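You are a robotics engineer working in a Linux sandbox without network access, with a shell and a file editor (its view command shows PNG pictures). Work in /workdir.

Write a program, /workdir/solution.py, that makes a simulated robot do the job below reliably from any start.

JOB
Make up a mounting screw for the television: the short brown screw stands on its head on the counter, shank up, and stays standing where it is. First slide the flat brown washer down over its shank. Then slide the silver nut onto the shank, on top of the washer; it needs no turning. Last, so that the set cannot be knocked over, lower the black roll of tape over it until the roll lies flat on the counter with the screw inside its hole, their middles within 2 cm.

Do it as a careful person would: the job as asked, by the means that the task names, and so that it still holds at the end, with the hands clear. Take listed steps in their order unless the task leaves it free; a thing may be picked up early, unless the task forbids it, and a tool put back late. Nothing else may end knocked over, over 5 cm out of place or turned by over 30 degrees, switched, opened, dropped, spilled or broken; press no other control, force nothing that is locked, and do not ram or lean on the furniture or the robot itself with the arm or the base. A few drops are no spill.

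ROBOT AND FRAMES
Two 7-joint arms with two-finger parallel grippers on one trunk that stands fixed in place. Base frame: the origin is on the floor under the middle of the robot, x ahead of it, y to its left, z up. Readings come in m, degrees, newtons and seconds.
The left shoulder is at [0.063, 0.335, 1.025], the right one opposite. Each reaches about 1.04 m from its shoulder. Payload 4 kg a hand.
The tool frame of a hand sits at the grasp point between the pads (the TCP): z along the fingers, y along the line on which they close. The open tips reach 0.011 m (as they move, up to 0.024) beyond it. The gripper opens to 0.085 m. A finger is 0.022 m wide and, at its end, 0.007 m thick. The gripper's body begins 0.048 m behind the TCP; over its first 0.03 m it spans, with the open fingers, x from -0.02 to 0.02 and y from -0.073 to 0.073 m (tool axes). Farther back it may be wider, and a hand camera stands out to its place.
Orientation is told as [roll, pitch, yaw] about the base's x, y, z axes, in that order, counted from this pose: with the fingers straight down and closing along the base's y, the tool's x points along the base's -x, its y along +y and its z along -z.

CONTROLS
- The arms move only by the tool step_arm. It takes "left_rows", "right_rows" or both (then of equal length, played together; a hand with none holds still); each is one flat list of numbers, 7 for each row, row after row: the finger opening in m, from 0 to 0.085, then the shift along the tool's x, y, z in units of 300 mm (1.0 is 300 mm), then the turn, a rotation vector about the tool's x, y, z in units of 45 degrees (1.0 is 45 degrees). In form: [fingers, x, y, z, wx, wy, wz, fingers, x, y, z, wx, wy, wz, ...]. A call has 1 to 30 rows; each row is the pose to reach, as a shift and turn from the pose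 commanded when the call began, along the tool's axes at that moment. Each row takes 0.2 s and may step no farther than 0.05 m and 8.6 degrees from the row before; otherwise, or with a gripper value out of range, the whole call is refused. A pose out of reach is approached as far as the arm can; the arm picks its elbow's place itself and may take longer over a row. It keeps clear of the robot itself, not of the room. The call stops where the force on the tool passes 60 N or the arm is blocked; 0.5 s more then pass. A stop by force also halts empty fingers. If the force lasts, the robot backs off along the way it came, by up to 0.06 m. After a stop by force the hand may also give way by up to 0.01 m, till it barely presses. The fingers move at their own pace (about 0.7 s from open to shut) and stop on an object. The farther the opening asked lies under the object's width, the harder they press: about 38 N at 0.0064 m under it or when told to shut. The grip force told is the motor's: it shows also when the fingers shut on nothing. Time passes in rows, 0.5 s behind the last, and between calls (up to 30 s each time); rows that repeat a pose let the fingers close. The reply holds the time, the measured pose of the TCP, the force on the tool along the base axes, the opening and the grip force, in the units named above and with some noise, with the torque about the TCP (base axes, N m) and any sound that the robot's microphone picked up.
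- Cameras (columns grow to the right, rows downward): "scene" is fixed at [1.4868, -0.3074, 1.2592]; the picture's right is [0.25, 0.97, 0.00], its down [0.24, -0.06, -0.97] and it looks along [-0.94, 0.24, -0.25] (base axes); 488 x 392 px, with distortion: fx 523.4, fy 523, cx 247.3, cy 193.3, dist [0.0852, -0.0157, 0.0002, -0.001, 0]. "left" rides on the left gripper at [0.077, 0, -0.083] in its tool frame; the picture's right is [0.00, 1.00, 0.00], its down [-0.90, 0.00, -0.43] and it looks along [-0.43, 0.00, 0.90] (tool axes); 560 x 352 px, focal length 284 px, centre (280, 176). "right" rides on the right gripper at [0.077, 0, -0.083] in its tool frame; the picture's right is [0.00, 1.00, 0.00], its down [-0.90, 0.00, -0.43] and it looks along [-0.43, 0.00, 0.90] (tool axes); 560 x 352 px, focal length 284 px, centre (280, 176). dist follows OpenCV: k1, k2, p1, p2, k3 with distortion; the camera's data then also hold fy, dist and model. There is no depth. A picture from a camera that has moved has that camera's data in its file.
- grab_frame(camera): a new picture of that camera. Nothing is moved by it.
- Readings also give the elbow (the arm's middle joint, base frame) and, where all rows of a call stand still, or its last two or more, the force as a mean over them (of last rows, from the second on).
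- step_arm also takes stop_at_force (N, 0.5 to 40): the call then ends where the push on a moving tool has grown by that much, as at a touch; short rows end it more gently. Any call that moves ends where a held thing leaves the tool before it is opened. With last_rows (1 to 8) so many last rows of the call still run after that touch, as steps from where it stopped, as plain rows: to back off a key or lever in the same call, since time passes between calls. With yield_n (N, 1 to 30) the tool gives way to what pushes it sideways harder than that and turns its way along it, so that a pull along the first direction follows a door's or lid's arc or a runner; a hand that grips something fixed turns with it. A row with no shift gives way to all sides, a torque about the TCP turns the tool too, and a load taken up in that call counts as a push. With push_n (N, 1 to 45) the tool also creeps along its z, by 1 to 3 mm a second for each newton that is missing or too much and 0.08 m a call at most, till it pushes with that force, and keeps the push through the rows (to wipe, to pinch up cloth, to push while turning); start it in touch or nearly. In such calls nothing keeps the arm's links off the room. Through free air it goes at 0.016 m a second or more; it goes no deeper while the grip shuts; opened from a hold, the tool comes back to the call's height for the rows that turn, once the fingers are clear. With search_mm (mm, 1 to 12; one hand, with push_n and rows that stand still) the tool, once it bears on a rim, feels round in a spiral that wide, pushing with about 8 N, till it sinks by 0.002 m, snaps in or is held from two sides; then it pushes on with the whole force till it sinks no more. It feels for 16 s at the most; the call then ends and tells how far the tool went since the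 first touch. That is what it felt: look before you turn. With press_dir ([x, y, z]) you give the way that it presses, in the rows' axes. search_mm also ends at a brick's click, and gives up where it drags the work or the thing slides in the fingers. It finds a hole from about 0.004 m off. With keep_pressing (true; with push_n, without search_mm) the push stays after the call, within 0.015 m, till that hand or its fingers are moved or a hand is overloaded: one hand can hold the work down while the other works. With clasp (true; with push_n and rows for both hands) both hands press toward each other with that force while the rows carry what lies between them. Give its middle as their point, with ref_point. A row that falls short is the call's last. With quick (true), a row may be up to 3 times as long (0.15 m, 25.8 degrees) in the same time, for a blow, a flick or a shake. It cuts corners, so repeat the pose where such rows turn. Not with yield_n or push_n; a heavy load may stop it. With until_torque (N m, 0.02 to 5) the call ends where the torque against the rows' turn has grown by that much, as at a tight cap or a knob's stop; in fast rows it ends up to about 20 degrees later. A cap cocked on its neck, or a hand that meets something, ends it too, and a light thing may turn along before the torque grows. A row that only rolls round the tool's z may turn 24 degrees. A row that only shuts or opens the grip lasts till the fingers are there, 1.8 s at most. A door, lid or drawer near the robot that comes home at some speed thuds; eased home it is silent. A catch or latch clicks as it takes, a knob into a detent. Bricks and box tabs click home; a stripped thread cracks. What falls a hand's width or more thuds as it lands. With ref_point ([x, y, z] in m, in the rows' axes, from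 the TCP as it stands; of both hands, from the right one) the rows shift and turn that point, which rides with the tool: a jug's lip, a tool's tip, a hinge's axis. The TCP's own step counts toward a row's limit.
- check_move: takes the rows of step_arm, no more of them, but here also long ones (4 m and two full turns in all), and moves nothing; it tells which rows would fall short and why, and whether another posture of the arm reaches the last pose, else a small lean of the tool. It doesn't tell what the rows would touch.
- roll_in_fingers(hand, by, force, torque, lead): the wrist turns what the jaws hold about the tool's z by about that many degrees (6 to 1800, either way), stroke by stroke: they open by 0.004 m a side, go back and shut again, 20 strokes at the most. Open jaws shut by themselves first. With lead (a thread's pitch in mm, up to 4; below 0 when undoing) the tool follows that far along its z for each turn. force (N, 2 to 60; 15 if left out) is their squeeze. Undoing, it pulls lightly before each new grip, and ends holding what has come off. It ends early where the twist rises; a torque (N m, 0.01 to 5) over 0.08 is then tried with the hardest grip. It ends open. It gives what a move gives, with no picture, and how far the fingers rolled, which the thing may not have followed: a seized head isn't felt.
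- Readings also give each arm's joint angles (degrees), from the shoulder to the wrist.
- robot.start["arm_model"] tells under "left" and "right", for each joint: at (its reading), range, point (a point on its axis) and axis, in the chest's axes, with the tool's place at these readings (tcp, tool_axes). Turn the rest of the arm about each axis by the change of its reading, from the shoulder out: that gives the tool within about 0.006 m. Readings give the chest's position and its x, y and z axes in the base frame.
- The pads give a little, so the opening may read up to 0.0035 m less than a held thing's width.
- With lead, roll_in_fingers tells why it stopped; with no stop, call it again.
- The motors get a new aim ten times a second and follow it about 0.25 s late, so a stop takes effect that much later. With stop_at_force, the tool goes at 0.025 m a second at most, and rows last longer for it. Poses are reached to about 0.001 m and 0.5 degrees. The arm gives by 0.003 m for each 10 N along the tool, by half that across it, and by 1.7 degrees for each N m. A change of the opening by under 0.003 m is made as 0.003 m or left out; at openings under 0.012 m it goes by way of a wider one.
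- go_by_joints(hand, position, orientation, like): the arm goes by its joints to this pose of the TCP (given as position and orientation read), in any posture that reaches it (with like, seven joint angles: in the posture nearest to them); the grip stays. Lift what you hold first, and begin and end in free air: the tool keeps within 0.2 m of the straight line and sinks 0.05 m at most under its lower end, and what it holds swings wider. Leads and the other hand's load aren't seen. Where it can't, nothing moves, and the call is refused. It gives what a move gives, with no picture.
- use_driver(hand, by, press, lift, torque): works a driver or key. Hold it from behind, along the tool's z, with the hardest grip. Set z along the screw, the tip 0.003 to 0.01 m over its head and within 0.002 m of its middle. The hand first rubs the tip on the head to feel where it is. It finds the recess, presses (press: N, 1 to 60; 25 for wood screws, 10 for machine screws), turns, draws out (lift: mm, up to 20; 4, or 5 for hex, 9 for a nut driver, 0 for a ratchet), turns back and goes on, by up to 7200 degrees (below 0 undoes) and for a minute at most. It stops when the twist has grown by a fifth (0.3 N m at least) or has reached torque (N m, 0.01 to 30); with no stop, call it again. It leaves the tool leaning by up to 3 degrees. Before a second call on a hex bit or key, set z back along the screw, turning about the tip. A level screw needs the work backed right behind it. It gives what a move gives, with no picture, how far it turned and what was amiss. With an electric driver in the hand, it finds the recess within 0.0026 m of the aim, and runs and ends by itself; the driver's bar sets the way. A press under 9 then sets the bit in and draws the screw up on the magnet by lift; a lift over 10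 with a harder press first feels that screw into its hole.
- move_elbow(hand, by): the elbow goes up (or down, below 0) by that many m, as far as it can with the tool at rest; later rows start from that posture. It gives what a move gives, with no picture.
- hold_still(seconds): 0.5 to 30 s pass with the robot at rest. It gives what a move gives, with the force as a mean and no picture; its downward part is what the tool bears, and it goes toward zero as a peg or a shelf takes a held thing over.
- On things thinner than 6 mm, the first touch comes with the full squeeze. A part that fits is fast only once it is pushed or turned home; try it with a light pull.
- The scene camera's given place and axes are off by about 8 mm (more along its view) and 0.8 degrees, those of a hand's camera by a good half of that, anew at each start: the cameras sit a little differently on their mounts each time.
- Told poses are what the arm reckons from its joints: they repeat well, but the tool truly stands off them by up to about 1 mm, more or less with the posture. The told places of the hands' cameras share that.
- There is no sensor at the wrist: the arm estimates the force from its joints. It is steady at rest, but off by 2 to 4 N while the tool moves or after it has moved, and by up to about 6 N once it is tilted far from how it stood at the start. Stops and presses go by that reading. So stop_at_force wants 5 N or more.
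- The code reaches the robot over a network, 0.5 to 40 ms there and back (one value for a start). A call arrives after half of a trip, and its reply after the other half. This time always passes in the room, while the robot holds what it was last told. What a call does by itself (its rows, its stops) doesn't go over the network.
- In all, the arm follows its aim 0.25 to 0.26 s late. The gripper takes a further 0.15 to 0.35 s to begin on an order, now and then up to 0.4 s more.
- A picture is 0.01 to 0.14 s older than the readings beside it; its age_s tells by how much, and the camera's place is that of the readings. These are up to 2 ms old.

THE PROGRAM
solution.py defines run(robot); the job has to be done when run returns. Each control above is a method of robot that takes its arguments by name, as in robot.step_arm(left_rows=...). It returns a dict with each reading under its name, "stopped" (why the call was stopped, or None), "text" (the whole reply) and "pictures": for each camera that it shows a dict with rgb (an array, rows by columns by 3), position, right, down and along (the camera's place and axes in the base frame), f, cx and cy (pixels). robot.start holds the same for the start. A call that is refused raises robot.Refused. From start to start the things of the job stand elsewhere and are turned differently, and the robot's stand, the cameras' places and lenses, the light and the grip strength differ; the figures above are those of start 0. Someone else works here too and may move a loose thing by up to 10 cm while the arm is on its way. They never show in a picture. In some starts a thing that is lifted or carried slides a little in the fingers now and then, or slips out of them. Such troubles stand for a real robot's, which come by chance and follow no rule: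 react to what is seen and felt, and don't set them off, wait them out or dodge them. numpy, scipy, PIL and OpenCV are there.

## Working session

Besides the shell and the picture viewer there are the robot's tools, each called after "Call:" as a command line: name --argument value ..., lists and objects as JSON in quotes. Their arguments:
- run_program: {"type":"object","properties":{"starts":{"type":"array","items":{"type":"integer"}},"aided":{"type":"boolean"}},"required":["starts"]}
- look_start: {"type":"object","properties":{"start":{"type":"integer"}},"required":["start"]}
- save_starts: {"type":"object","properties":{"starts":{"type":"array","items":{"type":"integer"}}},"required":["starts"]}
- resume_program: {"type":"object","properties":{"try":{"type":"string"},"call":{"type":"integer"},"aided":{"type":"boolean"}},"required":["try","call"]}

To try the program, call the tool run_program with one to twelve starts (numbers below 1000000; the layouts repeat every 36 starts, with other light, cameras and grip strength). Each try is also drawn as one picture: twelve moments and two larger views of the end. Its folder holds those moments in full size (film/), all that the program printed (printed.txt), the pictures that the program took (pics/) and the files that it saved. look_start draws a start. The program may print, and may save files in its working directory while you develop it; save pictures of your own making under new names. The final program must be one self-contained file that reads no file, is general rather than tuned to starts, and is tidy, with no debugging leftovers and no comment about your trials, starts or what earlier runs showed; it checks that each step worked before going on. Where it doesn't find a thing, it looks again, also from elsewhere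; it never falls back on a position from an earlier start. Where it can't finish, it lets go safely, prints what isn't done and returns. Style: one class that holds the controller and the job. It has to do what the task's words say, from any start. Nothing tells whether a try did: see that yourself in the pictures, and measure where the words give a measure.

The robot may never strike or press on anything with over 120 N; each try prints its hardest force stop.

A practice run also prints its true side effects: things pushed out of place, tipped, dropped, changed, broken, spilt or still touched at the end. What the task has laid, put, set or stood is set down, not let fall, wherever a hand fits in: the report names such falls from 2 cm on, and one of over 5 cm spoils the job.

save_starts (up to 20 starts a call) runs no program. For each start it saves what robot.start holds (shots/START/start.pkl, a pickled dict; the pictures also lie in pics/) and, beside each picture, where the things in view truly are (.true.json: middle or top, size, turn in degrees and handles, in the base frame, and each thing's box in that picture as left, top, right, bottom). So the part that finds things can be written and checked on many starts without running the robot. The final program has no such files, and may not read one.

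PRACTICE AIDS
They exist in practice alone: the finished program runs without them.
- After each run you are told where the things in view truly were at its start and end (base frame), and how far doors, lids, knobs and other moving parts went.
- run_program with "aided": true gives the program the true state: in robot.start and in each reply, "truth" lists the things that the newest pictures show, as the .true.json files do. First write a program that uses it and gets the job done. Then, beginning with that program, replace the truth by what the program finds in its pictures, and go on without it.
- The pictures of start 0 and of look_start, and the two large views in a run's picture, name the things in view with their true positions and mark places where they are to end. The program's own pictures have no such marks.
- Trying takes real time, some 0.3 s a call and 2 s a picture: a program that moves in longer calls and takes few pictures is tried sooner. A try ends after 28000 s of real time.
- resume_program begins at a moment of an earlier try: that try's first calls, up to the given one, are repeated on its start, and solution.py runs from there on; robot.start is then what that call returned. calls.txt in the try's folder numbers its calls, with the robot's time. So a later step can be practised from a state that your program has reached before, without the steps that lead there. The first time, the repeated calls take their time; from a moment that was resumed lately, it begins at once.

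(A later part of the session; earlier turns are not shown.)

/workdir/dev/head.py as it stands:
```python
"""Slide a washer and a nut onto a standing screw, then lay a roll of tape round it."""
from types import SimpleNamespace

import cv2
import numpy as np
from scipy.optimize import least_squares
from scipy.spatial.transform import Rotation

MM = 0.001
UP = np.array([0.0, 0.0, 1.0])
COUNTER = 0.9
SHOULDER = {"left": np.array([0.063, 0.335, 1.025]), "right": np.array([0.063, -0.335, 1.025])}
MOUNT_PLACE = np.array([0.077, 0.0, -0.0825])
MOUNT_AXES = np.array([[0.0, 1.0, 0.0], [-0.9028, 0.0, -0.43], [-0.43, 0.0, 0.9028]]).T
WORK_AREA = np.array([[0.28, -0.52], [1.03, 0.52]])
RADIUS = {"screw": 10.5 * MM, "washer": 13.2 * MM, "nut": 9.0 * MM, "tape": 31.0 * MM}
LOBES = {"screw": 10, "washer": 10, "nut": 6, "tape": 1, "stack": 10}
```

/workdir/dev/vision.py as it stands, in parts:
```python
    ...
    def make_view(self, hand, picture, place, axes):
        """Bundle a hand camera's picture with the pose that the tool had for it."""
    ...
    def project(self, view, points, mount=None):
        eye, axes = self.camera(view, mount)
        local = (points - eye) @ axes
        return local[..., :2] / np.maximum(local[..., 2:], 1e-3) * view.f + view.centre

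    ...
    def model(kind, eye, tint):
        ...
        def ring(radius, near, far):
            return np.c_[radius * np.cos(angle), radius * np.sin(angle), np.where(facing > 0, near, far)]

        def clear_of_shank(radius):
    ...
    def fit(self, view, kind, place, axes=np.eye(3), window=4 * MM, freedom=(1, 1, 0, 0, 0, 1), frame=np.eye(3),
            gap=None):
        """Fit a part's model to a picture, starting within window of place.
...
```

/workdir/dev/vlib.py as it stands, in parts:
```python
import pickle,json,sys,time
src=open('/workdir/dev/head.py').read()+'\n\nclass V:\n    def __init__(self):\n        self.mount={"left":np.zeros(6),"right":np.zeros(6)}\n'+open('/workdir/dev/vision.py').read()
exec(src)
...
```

View /workdir/view/a.png

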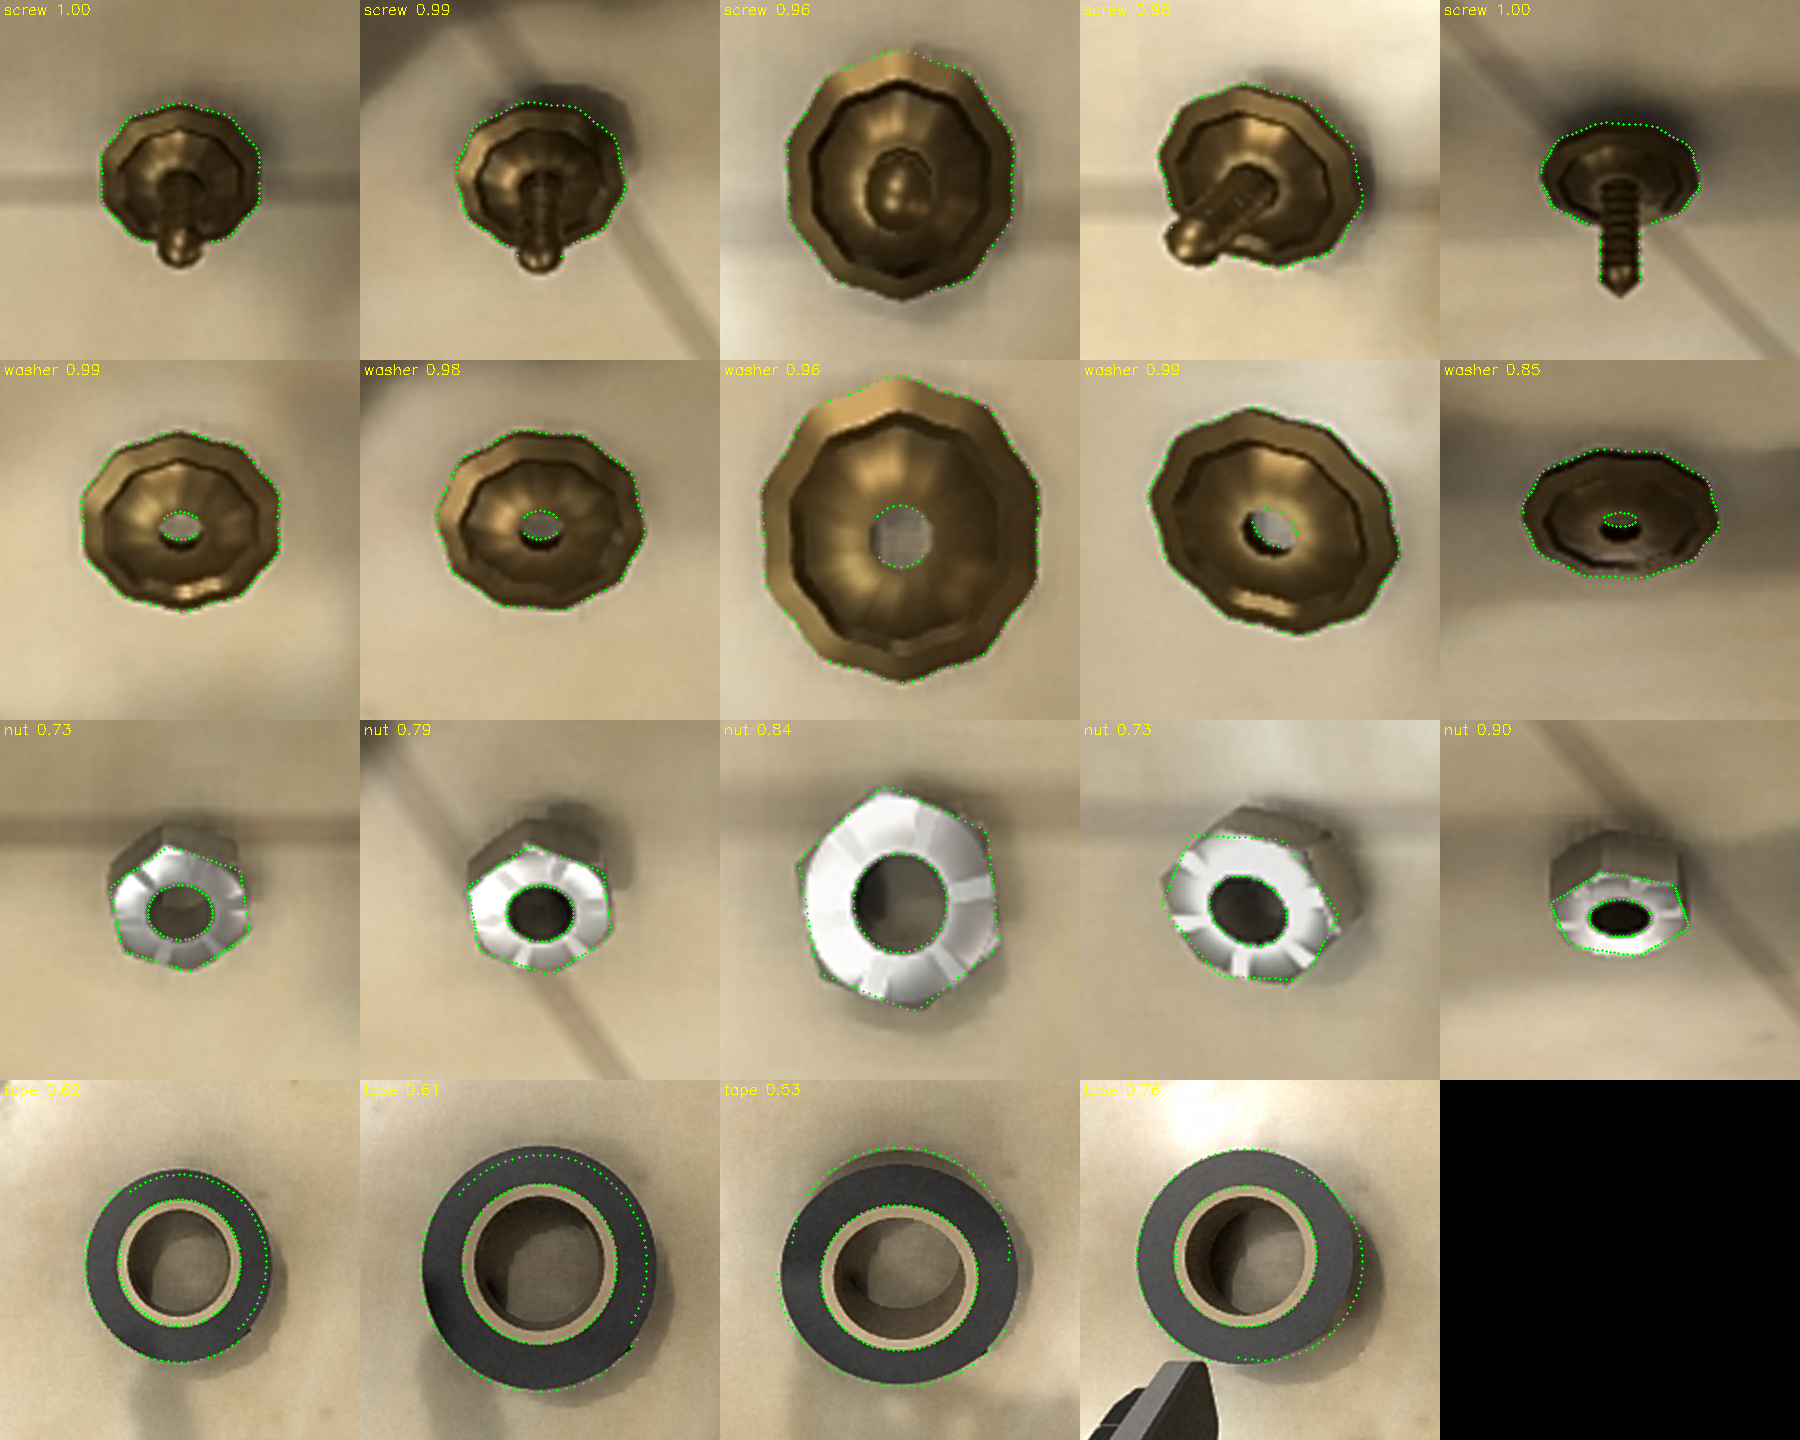

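```bash
cd /workdir; python3 - <<'E'
s=open('dev/vision.py').read()
s=s.replace("""            return np.c_[radius * np.cos(angle), radius * np.sin(angle), np.where(facing > 0, near, far)]
""","""            wall_in_sight = facing * np.hypot(eye[0], eye[1]) > radius
            return np.c_[radius * np.cos(angle), radius * np.sin(angle), np.where(wall_in_sight, near, far)]
""")
open('dev/vision.py','w').write(s)
E
cat > dev/arm.py <<'E'


class Job:
    """The controller of the two arms and the job that they do."""

    def __init__(self, robot):
        self.robot = robot
        self.state = dict(robot.start)
        self.aim = {hand: self.pose(hand) for hand in SHOULDER}
        self.grip = {hand: 0.085 for hand in SHOULDER}
        self.mount = {hand: np.zeros(6) for hand in SHOULDER}

    # ------------------------------------------------------------------ arms

    def pose(self, hand):
        axes = Rotation.from_euler("xyz", self.state[hand + "_orientation"], degrees=True).as_matrix()
        return np.array(self.state[hand + "_position"]), axes @ np.diag([-1.0, 1.0, -1.0])

    def attitude(self, heading, lean=0.0):
        """Tool axes with the camera toward heading and the fingers leaning out that way (degrees)."""
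        return self.turn("z", heading) @ self.turn("y", -lean) @ np.diag([1.0, -1.0, -1.0])

    def move(self, hand, place=None, axes=None, grip=None, speed=0.2, feel=None, rest=0, **extra):
        """Go straight to a pose. With feel, stop at a touch of that force. Returns why it stopped, or None."""
        start, start_axes = self.aim[hand]
        place = start if place is None else np.array(place, float)
        axes = start_axes if axes is None else axes
        self.grip[hand] = self.grip[hand] if grip is None else grip
        shift = start_axes.T @ (place - start)
        twist = Rotation.from_matrix(start_axes.T @ axes).as_rotvec(degrees=True)
        count = int(np.clip(np.ceil(max(np.linalg.norm(shift) / (0.2 * speed), np.linalg.norm(twist) / 8)), 1, 30 - rest))
        shares = np.r_[np.arange(1, count + 1) / count, np.ones(rest)]
        rows = [float(x) for share in shares for x in (self.grip[hand], *shift * share / 0.3, *twist * share / 45)]
        options = {"stop_at_force": feel} if feel else {}
        self.state.update(self.robot.step_arm(**{hand + "_rows": rows}, **options, **extra))
        stopped = self.state["stopped"]
        reached, reached_axes = self.pose(hand)
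        if stopped and "row's line" in stopped:
            share = np.clip((reached - start) @ (place - start) / max(shift @ shift, 1e-12), 0, 1)
            place = start + share * (place - start)
            axes = start_axes @ Rotation.from_rotvec(twist * share, degrees=True).as_matrix()
        elif stopped or np.linalg.norm(reached - place) > 4 * MM:
            place, axes = reached, reached_axes
        self.aim[hand] = place, axes
        return stopped

    def look(self, hand):
        self.state.update(self.robot.hold_still(seconds=0.5))
        picture = self.robot.grab_frame(camera=hand)["pictures"][hand]
        return self.make_view(hand, picture, *self.pose(hand))
E
cat > dev/e5.py <<'E'

    def calibrate(self, hand, kind, place, heading):
        fits = []
        for turn, ahead, aside, height in ((0, 0, 0, 50), (-70, 0, 0, 45), (-70, -70, 0, 40), (0, -30, 60, 40), (0, -30, -60, 40), (70, -70, 0, 40), (70, 0, 0, 45), (0, 0, 0, 110)):
            self.move(hand, place + self.turn("z", heading + turn) @ [ahead, aside, height] * MM, self.attitude(heading + turn))
            fits.append(self.fit(self.look(hand), kind, place, window=10 * MM))
        for _ in range(2):
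            middle = UP * 1 * MM
            seen = [self.project(f.view, f.place + middle) for f in fits]
            def errors(x):
                spot = np.r_[x[6:], COUNTER] + middle
                return np.r_[np.ravel([self.project(f.view, spot, x[:6]) - s for f, s in zip(fits, seen)]) / 0.3, x[:3] / (4 * MM), x[3:6] / 0.008]
            x = least_squares(errors, np.r_[self.mount[hand], place[:2]], x_scale=1e-3).x
            print('calib', x[:3]*1000, np.degrees(x[3:6]), x[6:]*1000, errors(x)*.3)
            self.mount[hand] = x[:6]; place = np.r_[x[6:], COUNTER]
            fits = [self.fit(f.view, kind, place, window=1 * MM) for f in fits]
        return place

import pickle
def run(robot):
    np.set_printoptions(suppress=True,precision=2,linewidth=200)
    j=Job(robot); T={t['name']:np.array(t['centre']) for t in robot.start['truth'] if 'centre' in t}
    h='left'
    views=[]; look=j.look
    def look2(hand):
        j.state.update(robot.hold_still(seconds=0.5))
        pic=robot.grab_frame(camera=hand)["pictures"][hand]; p,R=j.pose(hand)
        views.append(dict(pic,p=p,R=R,hand=hand,width=j.state[hand+'_width'])); pickle.dump(views,open('frames.pkl','wb'))
        return j.make_view(hand,pic,p,R)
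    j.look=look2
    j.move('right',[.35,-.35,1.15])
    j.move(h,[.45,.25,1.12],j.attitude(-90)); j.move(h,[.5,.2,1.05],j.attitude(-20))
    W=np.r_[T['tube washer'][:2],.9]; S=np.r_[T['tube screw'][:2],.9]
    W=j.calibrate(h,'washer',W,-20)
    f=j.fit(j.look(h),'washer',W); yaw=np.degrees(np.arctan2(f.axes[1,0],f.axes[0,0]))
    hd=-20+(yaw+20+18)%36-18; R=j.attitude(hd); fr=j.turn('z',hd)
    j.move(h,W+UP*.03,R,grip=.033,rest=3)
    j.move(h,W+UP*.015,speed=.01,feel=5); z=j.pose(h)[0][2]
    j.move(h,np.r_[W[:2],z+.0008]); j.move(h,grip=.018,rest=4)
    v=j.look(h); f=j.fit(v,'washer',W,gap=.026)
    tp,tR=v.axes.T@(f.place-v.place),v.axes.T@f.axes
    print('in hand',tp*1000,f.score,j.state[h+'_width'],z,v.place)
    j.move(h,j.aim[h][0]+UP*.03)
    def held():
        p,R=j.pose(h); return p+R@tp,R@tR
    def survey(S):
        out=[]
        for off in ([0,0,52],[-25,0,35],[-45,0,32]):
            j.move(h,S+fr@off*MM-R@tp); v=j.look(h)
            f=j.fit(v,'screw',S); g=j.fit(v,'washer',*held(),window=0,freedom=(1,1,0,.05,.05,1),frame=fr,gap=.026)
            print('screw',f.place*1000,round(f.score,2),'held',v.axes.T@(g.place-v.place)*1000,round(g.score,2),np.degrees(g.axes[:2,2]))
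            out.append(f.place)
        return np.mean(out,0)
    S=survey(S)
    rng=np.random.default_rng(1); bias=np.zeros(3)
    for k in range(24):
        d=np.r_[rng.normal(0,.00015,2),0]
        goal=S-R@tp+d
        j.move(h,goal-bias+UP*.0245)
        for _ in range(3):
            e=held()[0]-S-d; e[2]=0
            if np.linalg.norm(e)<.00025: break
            bias=bias+.7*e
            j.move(h,goal-bias+UP*(.0243-.0003*_))
        e0=(held()[0]-S)*1000
        st=j.move(h,goal-bias+UP*.0175,speed=.01,feel=5)
        e1=(held()[0]-S)*1000
        print('TRY',k,'before',fr.T@e0,'after',fr.T@e1,'IN' if e1[2]<20 else 'blocked',j.state[h+'_wrist_force'],'' if not st or 'force' in st else st)
        if st and 'left the' in st: return
        j.move(h,goal-bias+UP*.026,speed=.02)
        if e1[2]<20 or k%4==3:
            j.move(h,goal+UP*.035)
            S=survey(S); j.move(h,S-R@tp+UP*.03)
E
cat dev/head.py dev/arm.py dev/vision.py dev/e5.py > solution.py
```

```text
(no output)
```

Call:
run_program --starts '[0,1,15]' --aided true

```text
start 0: the program ran to its end; ended at 340 s after 437 calls; force stops 0; side effects: none; picture: runs/007_start0/film.png
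truly, at the start (base frame, m): tube washer middle [0.606, 0.117, 0.901], turned 55.0 degrees; tube screw middle [0.501, 0.189, 0.911], turned -90.0 degrees; nut middle [0.489, 0.061, 0.904], turned 131.0 degrees; insulating tape middle [0.743, -0.255, 0.909], turned -43.0 degrees; counter front strip top [0.56, 0.075, 0.9], turned -90.0 degrees
truly, at the end (base frame, m): tube washer middle [0.585, 0.187, 0.901], turned 61.0 degrees; tube screw middle [0.501, 0.189, 0.911], turned -90.0 degrees; nut middle [0.489, 0.061, 0.904], turned 131.0 degrees; insulating tape middle [0.743, -0.255, 0.909], turned -43.0 degrees; counter front strip top [0.56, 0.075, 0.9], turned -90.0 degrees; enamel mug middle [0.52, -0.555, 0.94], turned -180.0 degrees; water bottle middle [0.64, -0.555, 1.006], turned -90.0 degrees; stove kettle middle [0.545, -0.705, 1.012], turned 180.0 degrees
23.5 ] after [-0.41  0.61 17.1 ] IN [-0.5, -0.6, -1.1] 
screw [497.44 187.54 900.  ] 0.68 held [-0.39  1.64 24.1 ] 0.05 [-0.06  0.01]
screw [497.63 187.16 900.  ] 0.47 held [-1.72  1.42 24.1 ] 0.05 [-0.17  0.11]
screw [497.   185.89 900.  ] 0.64 held [ 1.45  2.11 24.1 ] 0.13 [-0.15  0.12]
TRY 17 before [ 0.28  1.22 23.  ] after [-0.26  0.63 17.3 ] IN [-0.7, -0.6, -1.6] 
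screw [497.5  187.66 900.  ] 0.68 held [-0.22  1.76 24.1 ] 0.06 [-0.19  0.18]
screw [497.3 187.4 900. ] 0.47 held [-1.01  2.01 24.1 ] 0.05 [-0.19  0.17]
screw [497.03 185.75 900.  ] 0.69 held [ 1.14  2.26 24.1 ] 0.12 [-0.2   0.21]
TRY 18 before [ 0.05 -0.72 23.9 ] after [ 0.61 -0.85 16.9 ] IN [-0.5, -0.2, -0.7] 
screw [497.52 187.68 900.  ] 0.71 held [ 0.43  1.82 24.1 ] 0.05 [-0.18  0.19]
screw [497.43 187.36 900.  ] 0.47 held [-1.47  1.92 24.1 ] 0.06 [-0.11  0.11]
screw [496.92 185.66 900.  ] 0.67 held [ 1.53  1.73 24.1 ] 0.18 [-0.26 -0.06]
TRY 19 before [-0.22  0.07 24.2 ] after [ 0.34 -0.06 17.4 ] IN [0.7, -0.6, -0.7] 
screw [497.67 187.54 900.  ] 0.71 held [-0.92  1.97 24.1 ] 0.08 [-0.08  0.06]
screw [497.54 187.16 900.  ] 0.47 held [-1.36  2.1  24.1 ] 0.04 [-0.15  0.17]
screw [497.   185.72 900.  ] 0.67 held [ 1.18  2.17 24.1 ] 0.13 [-0.24  0.11]
TRY 20 before [-0.17 -0.13 24.3 ] after [ 0.18  0.09 17.7 ] IN [0.9, -1.1, -1.5] 
screw [497.62 187.55 900.  ] 0.72 held [ 0.27  2.08 24.1 ] 0.05 [-0.17  0.11]
screw [497.56 187.28 900.  ] 0.46 held [-0.55  1.6  24.1 ] 0.04 [-0.22  0.14]
screw [497.02 185.58 900.  ] 0.63 held [ 2.04  1.61 24.1 ] 0.18 [-0.21 -0.07]
TRY 21 before [ 0.02 -0.06 24.8 ] after [ 0.3   0.03 17.3 ] IN [0.9, -1.4, 0.9] 
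screw [497.88 187.57 900.  ] 0.71 held [-0.42  2.07 24.1 ] 0.06 [-0.21  0.18]
screw [497.65 187.11 900.  ] 0.46 held [-0.18  1.64 24.1 ] 0.02 [-0.18  0.11]
screw [497.07 185.59 900.  ] 0.65 held [ 1.44  2.19 24.1 ] 0.15 [-0.31  0.17]
TRY 22 before [-0.18  0.13 23.7 ] after [ 0.23  0.16 17.2 ] IN [-1.5, -0.5, 0.2] 
screw [497.74 187.67 900.  ] 0.71 held [-0.55  1.67 24.1 ] 0.05 [-0.13  0.14]
screw [497.23 187.34 900.  ] 0.47 held [-0.18  1.69 24.1 ] 0.04 [-0.2   0.11]
screw [497.15 185.46 900.  ] 0.66 held [ 1.37  2.21 24.1 ] 0.13 [-0.17  0.18]
TRY 23 before [-0.14 -0.13 24.8 ] after [ 0.21  0.08 17.5 ] IN [1.3, -0.5, -1.5] 
screw [497.67 187.62 900.  ] 0.72 held [ 0.22  1.7  24.1 ] 0.06 [-0.23  0.19]
screw [497.   187.87 900.  ] 0.37 held [-1.1   2.01 24.1 ] 0.06 [-0.16  0.16]
screw [496.75 186.15 900.  ] 0.49 held [ 1.74  2.06 24.1 ] 0.15 [-0.24  0.12]

start 1: the program ran to its end; ended at 330 s after 435 calls; force stops 0; side effects: none; picture: runs/007_start1/film.png
truly, at the start (base frame, m): tube washer middle [0.457, -0.006, 0.901], turned 59.0 degrees; tube screw middle [0.451, 0.166, 0.911], turned -90.0 degrees; nut middle [0.596, 0.047, 0.904], turned 19.0 degrees; insulating tape middle [0.651, -0.06, 0.909], turned 27.0 degrees; counter front strip top [0.51, 0.025, 0.9], turned -90.0 degrees
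truly, at the end (base frame, m): tube washer middle [0.512, 0.054, 0.901], turned 58.0 degrees; tube screw middle [0.451, 0.166, 0.911], turned -90.0 degrees; nut middle [0.596, 0.047, 0.904], turned 19.0 degrees; insulating tape middle [0.651, -0.06, 0.909], turned 27.0 degrees; counter front strip top [0.51, 0.025, 0.9], turned -90.0 degrees; enamel mug middle [0.47, -0.605, 0.94], turned 180.0 degrees; cross-head screwdriver middle [0.876, 0.28, 0.913], turned 16.0 degrees; water bottle middle [0.59, -0.605, 1.006], turned -90.0 degrees; flat screwdriver middle [0.827, 0.387, 0.912], turned 32.0 degrees
16 before [-0.03  0.47 24.1 ] after [ 0.18  0.38 17.3 ] IN [-0.1, 1.1, -0.9] 
screw [451.86 171.09 900.  ] 0.49 held [-1.64 -4.12 24.1 ] 0.01 [0.02 0.01]
screw [452.15 170.64 900.  ] 0.59 held [-0.86 -2.84 24.1 ] 0.02 [0.   0.01]
screw [453.72 169.58 900.  ] 0.46 held [-0.87 -3.07 24.1 ] 0.11 [-0.06 -0.  ]
TRY 17 before [-0.09  0.18 24.6 ] after [ 0.55 -0.48 16.8 ] IN [1.5, 0.3, -0.8] 
screw [452.18 170.93 900.  ] 0.51 held [-1.47 -4.42 24.1 ] 0.01 [-0.02 -0.01]
screw [451.88 170.57 900.  ] 0.56 held [-1.05 -4.28 24.1 ] 0.0 [-0.06 -0.02]
screw [453.39 169.51 900.  ] 0.47 held [-1.11 -4.36 24.1 ] 0.14 [-0.11 -0.13]
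TRY 18 before [-0.25 -0.53 23.6 ] after [-0.36 -0.43 16.6 ] IN [-0.4, 1.3, 0.3] 
screw [452.04 170.73 900.  ] 0.49 held [-1.44 -3.86 24.1 ] 0.01 [0.01 0.03]
screw [452.06 170.54 900.  ] 0.54 held [-1.17 -4.27 24.1 ] 0.01 [0.02 0.04]
screw [454.16 170.57 900.  ] 0.48 held [-1.04 -2.42 24.1 ] 0.12 [-0.01  0.03]
TRY 19 before [-1.14 -0.25 23.2 ] after [-0.65 -0.02 17.1 ] IN [-0.2, 1.6, 1.2] 
screw [451.65 171.6  900.  ] 0.47 held [-1.04 -3.34 24.1 ] 0.01 [-0.01 -0.01]
screw [454.57 169.36 900.  ] 0.48 held [-1.8  -4.35 24.1 ] 0.01 [-0.04  0.01]
screw [456.08 169.17 900.  ] 0.47 held [-1.33 -5.56 24.1 ] 0.17 [ 0.16 -0.07]
TRY 20 before [-0.13 -1.23 23.1 ] after [ 0.06 -1.02 17.6 ] IN [-1.8, 0.1, 0.8] 
screw [451.92 170.9  900.  ] 0.48 held [-0.91 -2.89 24.1 ] 0.0 [-0.   -0.01]
screw [454.2  169.39 900.  ] 0.48 held [-0.9  -3.66 24.1 ] 0.0 [ 0.05 -0.02]
screw [456.04 169.01 900.  ] 0.47 held [-2.55 -5.25 24.1 ] 0.16 [-0.11 -0.08]
TRY 21 before [-0.66  0.12 23.2 ] after [-0.66  0.02 16.9 ] IN [-1.8, 0.3, 0.2] 
screw [451.68 170.76 900.  ] 0.54 held [-1.04 -4.07 24.1 ] 0.01 [-0.07  0.01]
screw [454.23 169.11 900.  ] 0.49 held [-1.09 -2.84 24.1 ] 0.02 [-0.05  0.04]
screw [456.15 169.28 900.  ] 0.5 held [-2.   -5.45 24.1 ] 0.19 [0.13 0.03]
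TRY 22 before [-0.04  0.31 23.1 ] after [ 0.17  0.22 17.  ] IN [-1.0, -0.3, 0.0] 
screw [452.03 170.85 900.  ] 0.52 held [-0.33 -2.25 24.1 ] 0.01 [-0.06  0.01]
screw [451.71 170.55 900.  ] 0.58 held [-1.2 -4.  24.1] 0.01 [ 0.03 -0.02]
screw [456.01 169.13 900.  ] 0.48 held [-1.74 -5.44 24.1 ] 0.14 [-0.   -0.09]
TRY 23 before [-0.42 -0.58 23.4 ] after [ 0.13  0.35 16.5 ] IN [0.5, -2.0, 0.5] 
screw [452.02 171.26 900.  ] 0.52 held [-1.28 -4.81 24.1 ] 0.0 [-0.03 -0.04]
screw [452.23 170.68 900.  ] 0.58 held [-1.78 -5.34 24.1 ] 0.02 [-0.02 -0.06]
screw [456.09 169.15 900.  ] 0.48 held [-0.9  -3.22 24.1 ] 0.14 [ 0.14 -0.15]

start 15: the program ran to its end; ended at 240 s after 294 calls; force stops 0; side effects: washer is still touched; picture: runs/007_start15/film.png
truly, at the start (base frame, m): tube washer middle [0.607, 0.196, 0.901], turned -104.0 degrees; tube screw middle [0.535, 0.264, 0.911], turned -90.0 degrees; nut middle [0.529, -0.128, 0.904], turned -42.0 degrees; insulating tape middle [0.643, -0.105, 0.909], turned -157.0 degrees; counter front strip top [0.51, 0.075, 0.9], turned -90.0 degrees
truly, at the end (base frame, m): tube washer middle [0.535, 0.263, 0.931], turned -104.0 degrees; tube screw middle [0.535, 0.264, 0.911], turned -90.0 degrees; nut middle [0.529, -0.128, 0.904], turned -42.0 degrees; insulating tape middle [0.643, -0.105, 0.909], turned -157.0 degrees; counter front strip top [0.51, 0.075, 0.9], turned -90.0 degrees; cross-head screwdriver middle [0.876, 0.33, 0.913], turned 16.0 degrees; flat screwdriver middle [0.827, 0.437, 0.912], turned 32.0 degrees; enamel mug middle [0.47, -0.555, 0.94], turned 180.0 degrees; water bottle middle [0.59, -0.555, 1.006], turned -90.0 degrees; black rag middle [0.904, 0.153, 0.91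], its own corners [[0.748, 0.168, 0.903], [0.897, 0.004, 0.903], [1.063, 0.16, 0.901], [0.903, 0.204, 0.908]], 60% lying open; stove kettle middle [0.495, -0.705, 1.012], turned 180.0 degrees
.0 held [-0.42  0.14 24.2 ] 0.8 [ 4.15 -1.  ]
screw [534.92 263.58 900.  ] 0.99 held [-0.37  0.12 24.2 ] 0.81 [ 4.04 -0.84]
TRY 12 before [-0.51 -0.43 24.1 ] after [-0.06 -0.05 21.7 ] blocked [-0.1, -1.5, 1.1] 
TRY 13 before [-0.11 -0.27 23.  ] after [ 0.48  0.7  21.7 ] blocked [1.5, -0.8, 1.3] 
TRY 14 before [-0.02 -0.66 23.1 ] after [ 0.03 -0.05 21.81] blocked [1.9, -1.4, 1.7] 
TRY 15 before [ 0.83 -0.38 23.5 ] after [ 1.2   0.22 21.6 ] blocked [0.1, -2.1, 2.5] 
screw [535.13 263.74 900.  ] 1.0 held [-0.27  0.17 24.2 ] 1.0 [ 2.51 -0.88]
screw [535.4  263.67 900.  ] 1.0 held [-0.22  0.18 24.2 ] 1.0 [ 2.88 -1.  ]
screw [535.26 263.6  900.  ] 1.0 held [-0.25  0.17 24.2 ] 1.0 [ 2.62 -1.06]
TRY 16 before [ 0.68  1.12 22.8 ] after [ 1.23  0.94 21.8 ] blocked [0.7, -2.0, 2.1] 
TRY 17 before [ 0.03 -0.06 24.  ] after [ 1.03  0.07 21.7 ] blocked [0.9, -3.8, 1.4] 
TRY 18 before [ 0.51 -0.36 22.8 ] after [ 0.61 -0.53 17.  ] IN [0.4, -2.8, 0.7] 
screw [535.4  263.26 900.  ] 1.0 held [-0.3   0.15 24.2 ] 1.0 [ 2.42 -0.78]
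screw [535.43 263.39 900.  ] 1.0 held [-0.23  0.17 24.2 ] 1.0 [ 2.85 -1.04]
screw [535.3 263.2 900. ] 0.99 held [-0.25  0.15 24.2 ] 1.0 [ 2.63 -1.06]
TRY 19 before [-0.28 -0.15 23.5 ] after [ 0.    0.23 16.6 ] IN [0.6, -1.6, 2.2] 
screw [535.35 263.13 900.  ] 1.0 held [-0.25  0.16 24.2 ] 1.0 [ 2.77 -0.98]
screw [535.08 263.48 900.  ] 1.0 held [-0.24  0.17 24.2 ] 1.0 [ 2.77 -1.04]
screw [535.3  263.28 900.  ] 1.0 held [-0.24  0.18 24.2 ] 1.0 [ 2.68 -1.15]
TRY 20 before [ 0.03  0.01 23.  ] after [-0.41 -0.91 16.9 ] IN [1.2, -2.4, -0.1] 
screw [535.11 263.25 900.  ] 1.0 held [-0.28  0.16 24.2 ] 1.0 [ 2.58 -0.94]
screw [535.09 263.21 900.  ] 1.0 held [-0.22  0.16 24.2 ] 1.0 [ 2.98 -0.98]
screw [534.98 263.09 900.  ] 1.0 held [-0.26  0.16 24.2 ] 1.0 [ 2.54 -1.  ]
TRY 21 before [ 0.1  -0.37 23.7 ] after [-0.03  0.21 21.7 ] blocked [1.7, 0.7, 0.3] 
TRY 22 before [ 0.21  0.07 23.9 ] after [-0.28  0.36 17.2 ] IN [0.7, -1.0, 1.0] 
screw [535.09 263.42 900.  ] 1.0 held [-0.26  0.17 24.2 ] 1.0 [ 2.63 -0.98]
screw [534.84 263.17 900.  ] 1.0 held [-0.21  0.16 24.2 ] 1.0 [ 2.98 -1.08]
screw [534.84 263.12 900.  ] 0.99 held [-0.21  0.15 24.2 ] 1.0 [ 2.96 -1.06]
TRY 23 before [ 0.37 -0.05 23.4 ] after [ 0.09  0.1  17.  ] IN [0.3, -0.5, 1.4] 
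screw [535.03 263.52 900.  ] 1.0 held [-0.26  0.15 24.2 ] 1.0 [ 2.74 -0.84]
screw [534.87 263.33 900.  ] 1.0 held [-0.24  0.17 24.2 ] 1.0 [ 2.81 -1.02]
screw [534.94 263.28 900.  ] 0.99 held [-0.25  0.16 24.2 ] 1.0 [ 2.78 -1.02]
```

```bash
cd /workdir; grep -v "^screw" runs/007_start15/printed.txt | cut -c1-200; grep "^screw" runs/007_start15/printed.txt | awk 'NR%3==2' | cut -c1-100
```

```text
calib [-0.24 -4.29  2.56] [-0.25  0.32  0.13] [606.44 195.41] [ 0.2   0.32  0.09 -0.28 -0.4   0.12 -0.04  0.24  0.5  -0.03  0.09 -0.57 -0.2   0.46 -0.29 -0.19 -0.02 -0.32  0.19 -0.16  0.21  0.08]
calib [-0.57 -3.69  2.32] [-0.13  0.05  0.12] [606.48 195.46] [ 0.29  0.11 -0.25 -0.09 -0.03  0.09 -0.07  0.04  0.23  0.05  0.   -0.33 -0.17  0.26 -0.04 -0.09 -0.04 -0.28  0.17 -0.08  0.03  0.08]
in hand [ 0.44  0.07 24.2 ] 0.9625 0.0265 0.9236 [0.61 0.2  0.92]
TRY 0 before [ 0.1 -0.1 23.7] after [ 0.11  0.12 16.8 ] IN [1.7, -0.6, 0.8] 
TRY 1 before [ 0.18 -0.1  23.4 ] after [ 0.64  0.11 21.4 ] blocked [-0.4, -0.7, 0.4] 
TRY 2 before [-0.74 -0.11 24.3 ] after [ 0.73  0.11 22.  ] blocked [-0.8, -1.7, 0.6] 
TRY 3 before [-0.31  0.17 24.1 ] after [-0.43  0.25 17.6 ] IN [-0.1, -1.5, 0.0] 
TRY 4 before [ 0.04  0.21 23.6 ] after [-0.32  0.43 17.3 ] IN [0.5, -0.4, 2.0] 
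TRY 5 before [ 0.81  0.35 23.8 ] after [ 0.84  0.25 21.7 ] blocked [1.8, -1.7, 1.2] 
TRY 6 before [ 0.29 -0.91 23.9 ] after [ 1.02 -0.11 21.8 ] blocked [1.1, -2.0, 1.1] 
TRY 7 before [ 0.08 -0.03 24.4 ] after [ 0.95 -0.24 21.6 ] blocked [0.5, -1.2, 1.0] 
TRY 8 before [-0.46  0.24 23.4 ] after [ 0.39  0.13 21.4 ] blocked [2.4, 0.1, 2.1] 
TRY 9 before [-0.12  0.11 24.9 ] after [ 0.07  0.16 21.3 ] blocked [2.1, -0.2, 2.0] 
TRY 10 before [ 0.82  0.03 24.  ] after [ 0.97 -0.14 21.7 ] blocked [0.5, -1.2, 2.7] 
TRY 11 before [ 0.61  0.08 23.8 ] after [ 0.87 -0.17 21.4 ] blocked [0.3, 0.2, 2.4] 
TRY 12 before [-0.51 -0.43 24.1 ] after [-0.06 -0.05 21.7 ] blocked [-0.1, -1.5, 1.1] 
TRY 13 before [-0.11 -0.27 23.  ] after [ 0.48  0.7  21.7 ] blocked [1.5, -0.8, 1.3] 
TRY 14 before [-0.02 -0.66 23.1 ] after [ 0.03 -0.05 21.81] blocked [1.9, -1.4, 1.7] 
TRY 15 before [ 0.83 -0.38 23.5 ] after [ 1.2   0.22 21.6 ] blocked [0.1, -2.1, 2.5] 
TRY 16 before [ 0.68  1.12 22.8 ] after [ 1.23  0.94 21.8 ] blocked [0.7, -2.0, 2.1] 
TRY 17 before [ 0.03 -0.06 24.  ] after [ 1.03  0.07 21.7 ] blocked [0.9, -3.8, 1.4] 
TRY 18 before [ 0.51 -0.36 22.8 ] after [ 0.61 -0.53 17.  ] IN [0.4, -2.8, 0.7] 
TRY 19 before [-0.28 -0.15 23.5 ] after [ 0.    0.23 16.6 ] IN [0.6, -1.6, 2.2] 
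TRY 20 before [ 0.03  0.01 23.  ] after [-0.41 -0.91 16.9 ] IN [1.2, -2.4, -0.1] 
TRY 21 before [ 0.1  -0.37 23.7 ] after [-0.03  0.21 21.7 ] blocked [1.7, 0.7, 0.3] 
TRY 22 before [ 0.21  0.07 23.9 ] after [-0.28  0.36 17.2 ] IN [0.7, -1.0, 1.0] 
TRY 23 before [ 0.37 -0.05 23.4 ] after [ 0.09  0.1  17.  ] IN [0.3, -0.5, 1.4] 
screw [534.79 263.44 900.  ] 1.0 held [ 0.44  0.12 24.2 ] 1.0 [-1.01 -0.05]
screw [535.07 263.44 900.  ] 1.0 held [ 0.44  0.13 24.2 ] 1.0 [-1.17 -0.02]
screw [534.75 263.6  900.  ] 1.0 held [ 0.08  0.2  24.2 ] 1.0 [ 2.27 -0.82]
screw [534.37 263.66 900.  ] 1.0 held [ 0.03  0.19 24.2 ] 1.0 [ 2.08 -0.65]
screw [534.55 263.8  900.  ] 1.0 held [-0.03  0.16 24.2 ] 1.0 [ 2.12 -0.67]
screw [535.12 263.49 900.  ] 1.0 held [-0.42  0.14 24.2 ] 0.8 [ 4.15 -1.  ]
screw [535.4  263.67 900.  ] 1.0 held [-0.22  0.18 24.2 ] 1.0 [ 2.88 -1.  ]
screw [535.43 263.39 900.  ] 1.0 held [-0.23  0.17 24.2 ] 1.0 [ 2.85 -1.04]
screw [535.08 263.48 900.  ] 1.0 held [-0.24  0.17 24.2 ] 1.0 [ 2.77 -1.04]
screw [535.09 263.21 900.  ] 1.0 held [-0.22  0.16 24.2 ] 1.0 [ 2.98 -0.98]
screw [534.84 263.17 900.  ] 1.0 held [-0.21  0.16 24.2 ] 1.0 [ 2.98 -1.08]
screw [534.87 263.33 900.  ] 1.0 held [-0.24  0.17 24.2 ] 1.0 [ 2.81 -1.02]
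```

```bash
cd /workdir && ls -la . dev runs view && cat dev/head.py dev/arm.py
```

```text
.:
total 64
drwxr-xr-x  8 agent agent  4096 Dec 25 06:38 .
drwxr-xr-x 22 root  root   4096 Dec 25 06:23 ..
drwxr-xr-x  2 agent agent  4096 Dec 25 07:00 dev
-rw-r--r--  1 agent agent   527 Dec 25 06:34 mont.py
drwxr-xr-x  2 agent agent  4096 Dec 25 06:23 pics
drwxr-xr-x  9 agent agent  4096 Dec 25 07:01 runs
drwxr-xr-x 38 agent agent  4096 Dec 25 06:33 shots
-rw-r--r--  1 agent agent 18645 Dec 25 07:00 solution.py
drwxr-xr-x  3 agent agent  4096 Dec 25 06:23 start0
-rw-r--r--  1 agent agent   846 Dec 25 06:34 summ.py
drwxr-xr-x  2 agent agent  4096 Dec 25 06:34 view
-rw-r--r--  1 agent agent   240 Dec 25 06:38 zoom.py

dev:
total 72
drwxr-xr-x 2 agent agent  4096 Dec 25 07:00 .
drwxr-xr-x 8 agent agent  4096 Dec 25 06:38 ..
-rw-r--r-- 1 agent agent  2708 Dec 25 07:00 arm.py
-rw-r--r-- 1 agent agent  2843 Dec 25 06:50 ba1.py
-rw-r--r-- 1 agent agent  2105 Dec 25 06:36 base.py
-rw-r--r-- 1 agent agent  1427 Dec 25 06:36 e1.py
-rw-r--r-- 1 agent agent  2324 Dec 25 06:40 e2.py
-rw-r--r-- 1 agent agent  1307 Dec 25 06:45 e3.py
-rw-r--r-- 1 agent agent  1241 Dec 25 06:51 e4.py
-rw-r--r-- 1 agent agent  3851 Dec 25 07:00 e5.py
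-rw-r--r-- 1 agent agent   735 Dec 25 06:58 head.py
-rw-r--r-- 1 agent agent  1330 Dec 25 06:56 rect.py
-rw-r--r-- 1 agent agent   846 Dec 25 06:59 t_close.py
-rw-r--r-- 1 agent agent  1198 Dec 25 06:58 t_detect.py
-rw-r--r-- 1 agent agent 11351 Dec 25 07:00 vision.py
-rw-r--r-- 1 agent agent   968 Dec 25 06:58 vlib.py

runs:
total 36
drwxr-xr-x 9 agent agent 4096 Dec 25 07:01 .
drwxr-xr-x 8 agent agent 4096 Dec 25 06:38 ..
drwxr-xr-x 4 agent agent 4096 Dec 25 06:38 003_start0
drwxr-xr-x 4 agent agent 4096 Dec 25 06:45 004_start0
drwxr-xr-x 4 agent agent 4096 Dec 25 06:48 005_start0
drwxr-xr-x 4 agent agent 4096 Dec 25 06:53 006_start0
drwxr-xr-x 4 agent agent 4096 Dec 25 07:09 007_start0
drwxr-xr-x 4 agent agent 4096 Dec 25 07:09 007_start1
drwxr-xr-x 4 agent agent 4096 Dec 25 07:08 007_start15

view:
total 5520
drwxr-xr-x 2 agent agent    4096 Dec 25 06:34 .
drwxr-xr-x 8 agent agent    4096 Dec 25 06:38 ..
-rw-r--r-- 1 agent agent 2270759 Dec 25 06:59 a.png
-rw-r--r-- 1 agent agent 3370263 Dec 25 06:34 b.png
"""Slide a washer and a nut onto a standing screw, then lay a roll of tape round it."""
from types import SimpleNamespace

import cv2
import numpy as np
from scipy.optimize import least_squares
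from scipy.spatial.transform import Rotation

MM = 0.001
UP = np.array([0.0, 0.0, 1.0])
COUNTER = 0.9
SHOULDER = {"left": np.array([0.063, 0.335, 1.025]), "right": np.array([0.063, -0.335, 1.025])}
MOUNT_PLACE = np.array([0.077, 0.0, -0.0825])
MOUNT_AXES = np.array([[0.0, 1.0, 0.0], [-0.9028, 0.0, -0.43], [-0.43, 0.0, 0.9028]]).T
WORK_AREA = np.array([[0.28, -0.52], [1.03, 0.52]])
RADIUS = {"screw": 10.5 * MM, "washer": 13.2 * MM, "nut": 9.0 * MM, "tape": 31.0 * MM}
LOBES = {"screw": 10, "washer": 10, "nut": 6, "tape": 1, "stack": 10}


class Job:
    """The controller of the two arms and the job that they do."""

    def __init__(self, robot):
        self.robot = robot
        self.state = dict(robot.start)
        self.aim = {hand: self.pose(hand) for hand in SHOULDER}
        self.grip = {hand: 0.085 for hand in SHOULDER}
        self.mount = {hand: np.zeros(6) for hand in SHOULDER}

    # ------------------------------------------------------------------ arms

    def pose(self, hand):
        axes = Rotation.from_euler("xyz", self.state[hand + "_orientation"], degrees=True).as_matrix()
        return np.array(self.state[hand + "_position"]), axes @ np.diag([-1.0, 1.0, -1.0])

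    def attitude(self, heading, lean=0.0):
        """Tool axes with the camera toward heading and the fingers leaning out that way (degrees)."""
        return self.turn("z", heading) @ self.turn("y", -lean) @ np.diag([1.0, -1.0, -1.0])

    def move(self, hand, place=None, axes=None, grip=None, speed=0.2, feel=None, rest=0, **extra):
        """Go straight to a pose. With feel, stop at a touch of that force. Returns why it stopped, or None."""
        start, start_axes = self.aim[hand]
        place = start if place is None else np.array(place, float)
        axes = start_axes if axes is None else axes
        self.grip[hand] = self.grip[hand] if grip is None else grip
        shift = start_axes.T @ (place - start)
        twist = Rotation.from_matrix(start_axes.T @ axes).as_rotvec(degrees=True)
        count = int(np.clip(np.ceil(max(np.linalg.norm(shift) / (0.2 * speed), np.linalg.norm(twist) / 8)), 1, 30 - rest))
        shares = np.r_[np.arange(1, count + 1) / count, np.ones(rest)]
        rows = [float(x) for share in shares for x in (self.grip[hand], *shift * share / 0.3, *twist * share / 45)]
        options = {"stop_at_force": feel} if feel else {}
        self.state.update(self.robot.step_arm(**{hand + "_rows": rows}, **options, **extra))
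        stopped = self.state["stopped"]
        reached, reached_axes = self.pose(hand)
        if stopped and "row's line" in stopped:
            share = np.clip((reached - start) @ (place - start) / max(shift @ shift, 1e-12), 0, 1)
            place = start + share * (place - start)
            axes = start_axes @ Rotation.from_rotvec(twist * share, degrees=True).as_matrix()
        elif stopped or np.linalg.norm(reached - place) > 4 * MM:
            place, axes = reached, reached_axes
        self.aim[hand] = place, axes
        return stopped

    def look(self, hand):
        self.state.update(self.robot.hold_still(seconds=0.5))
        picture = self.robot.grab_frame(camera=hand)["pictures"][hand]
        return self.make_view(hand, picture, *self.pose(hand))
```

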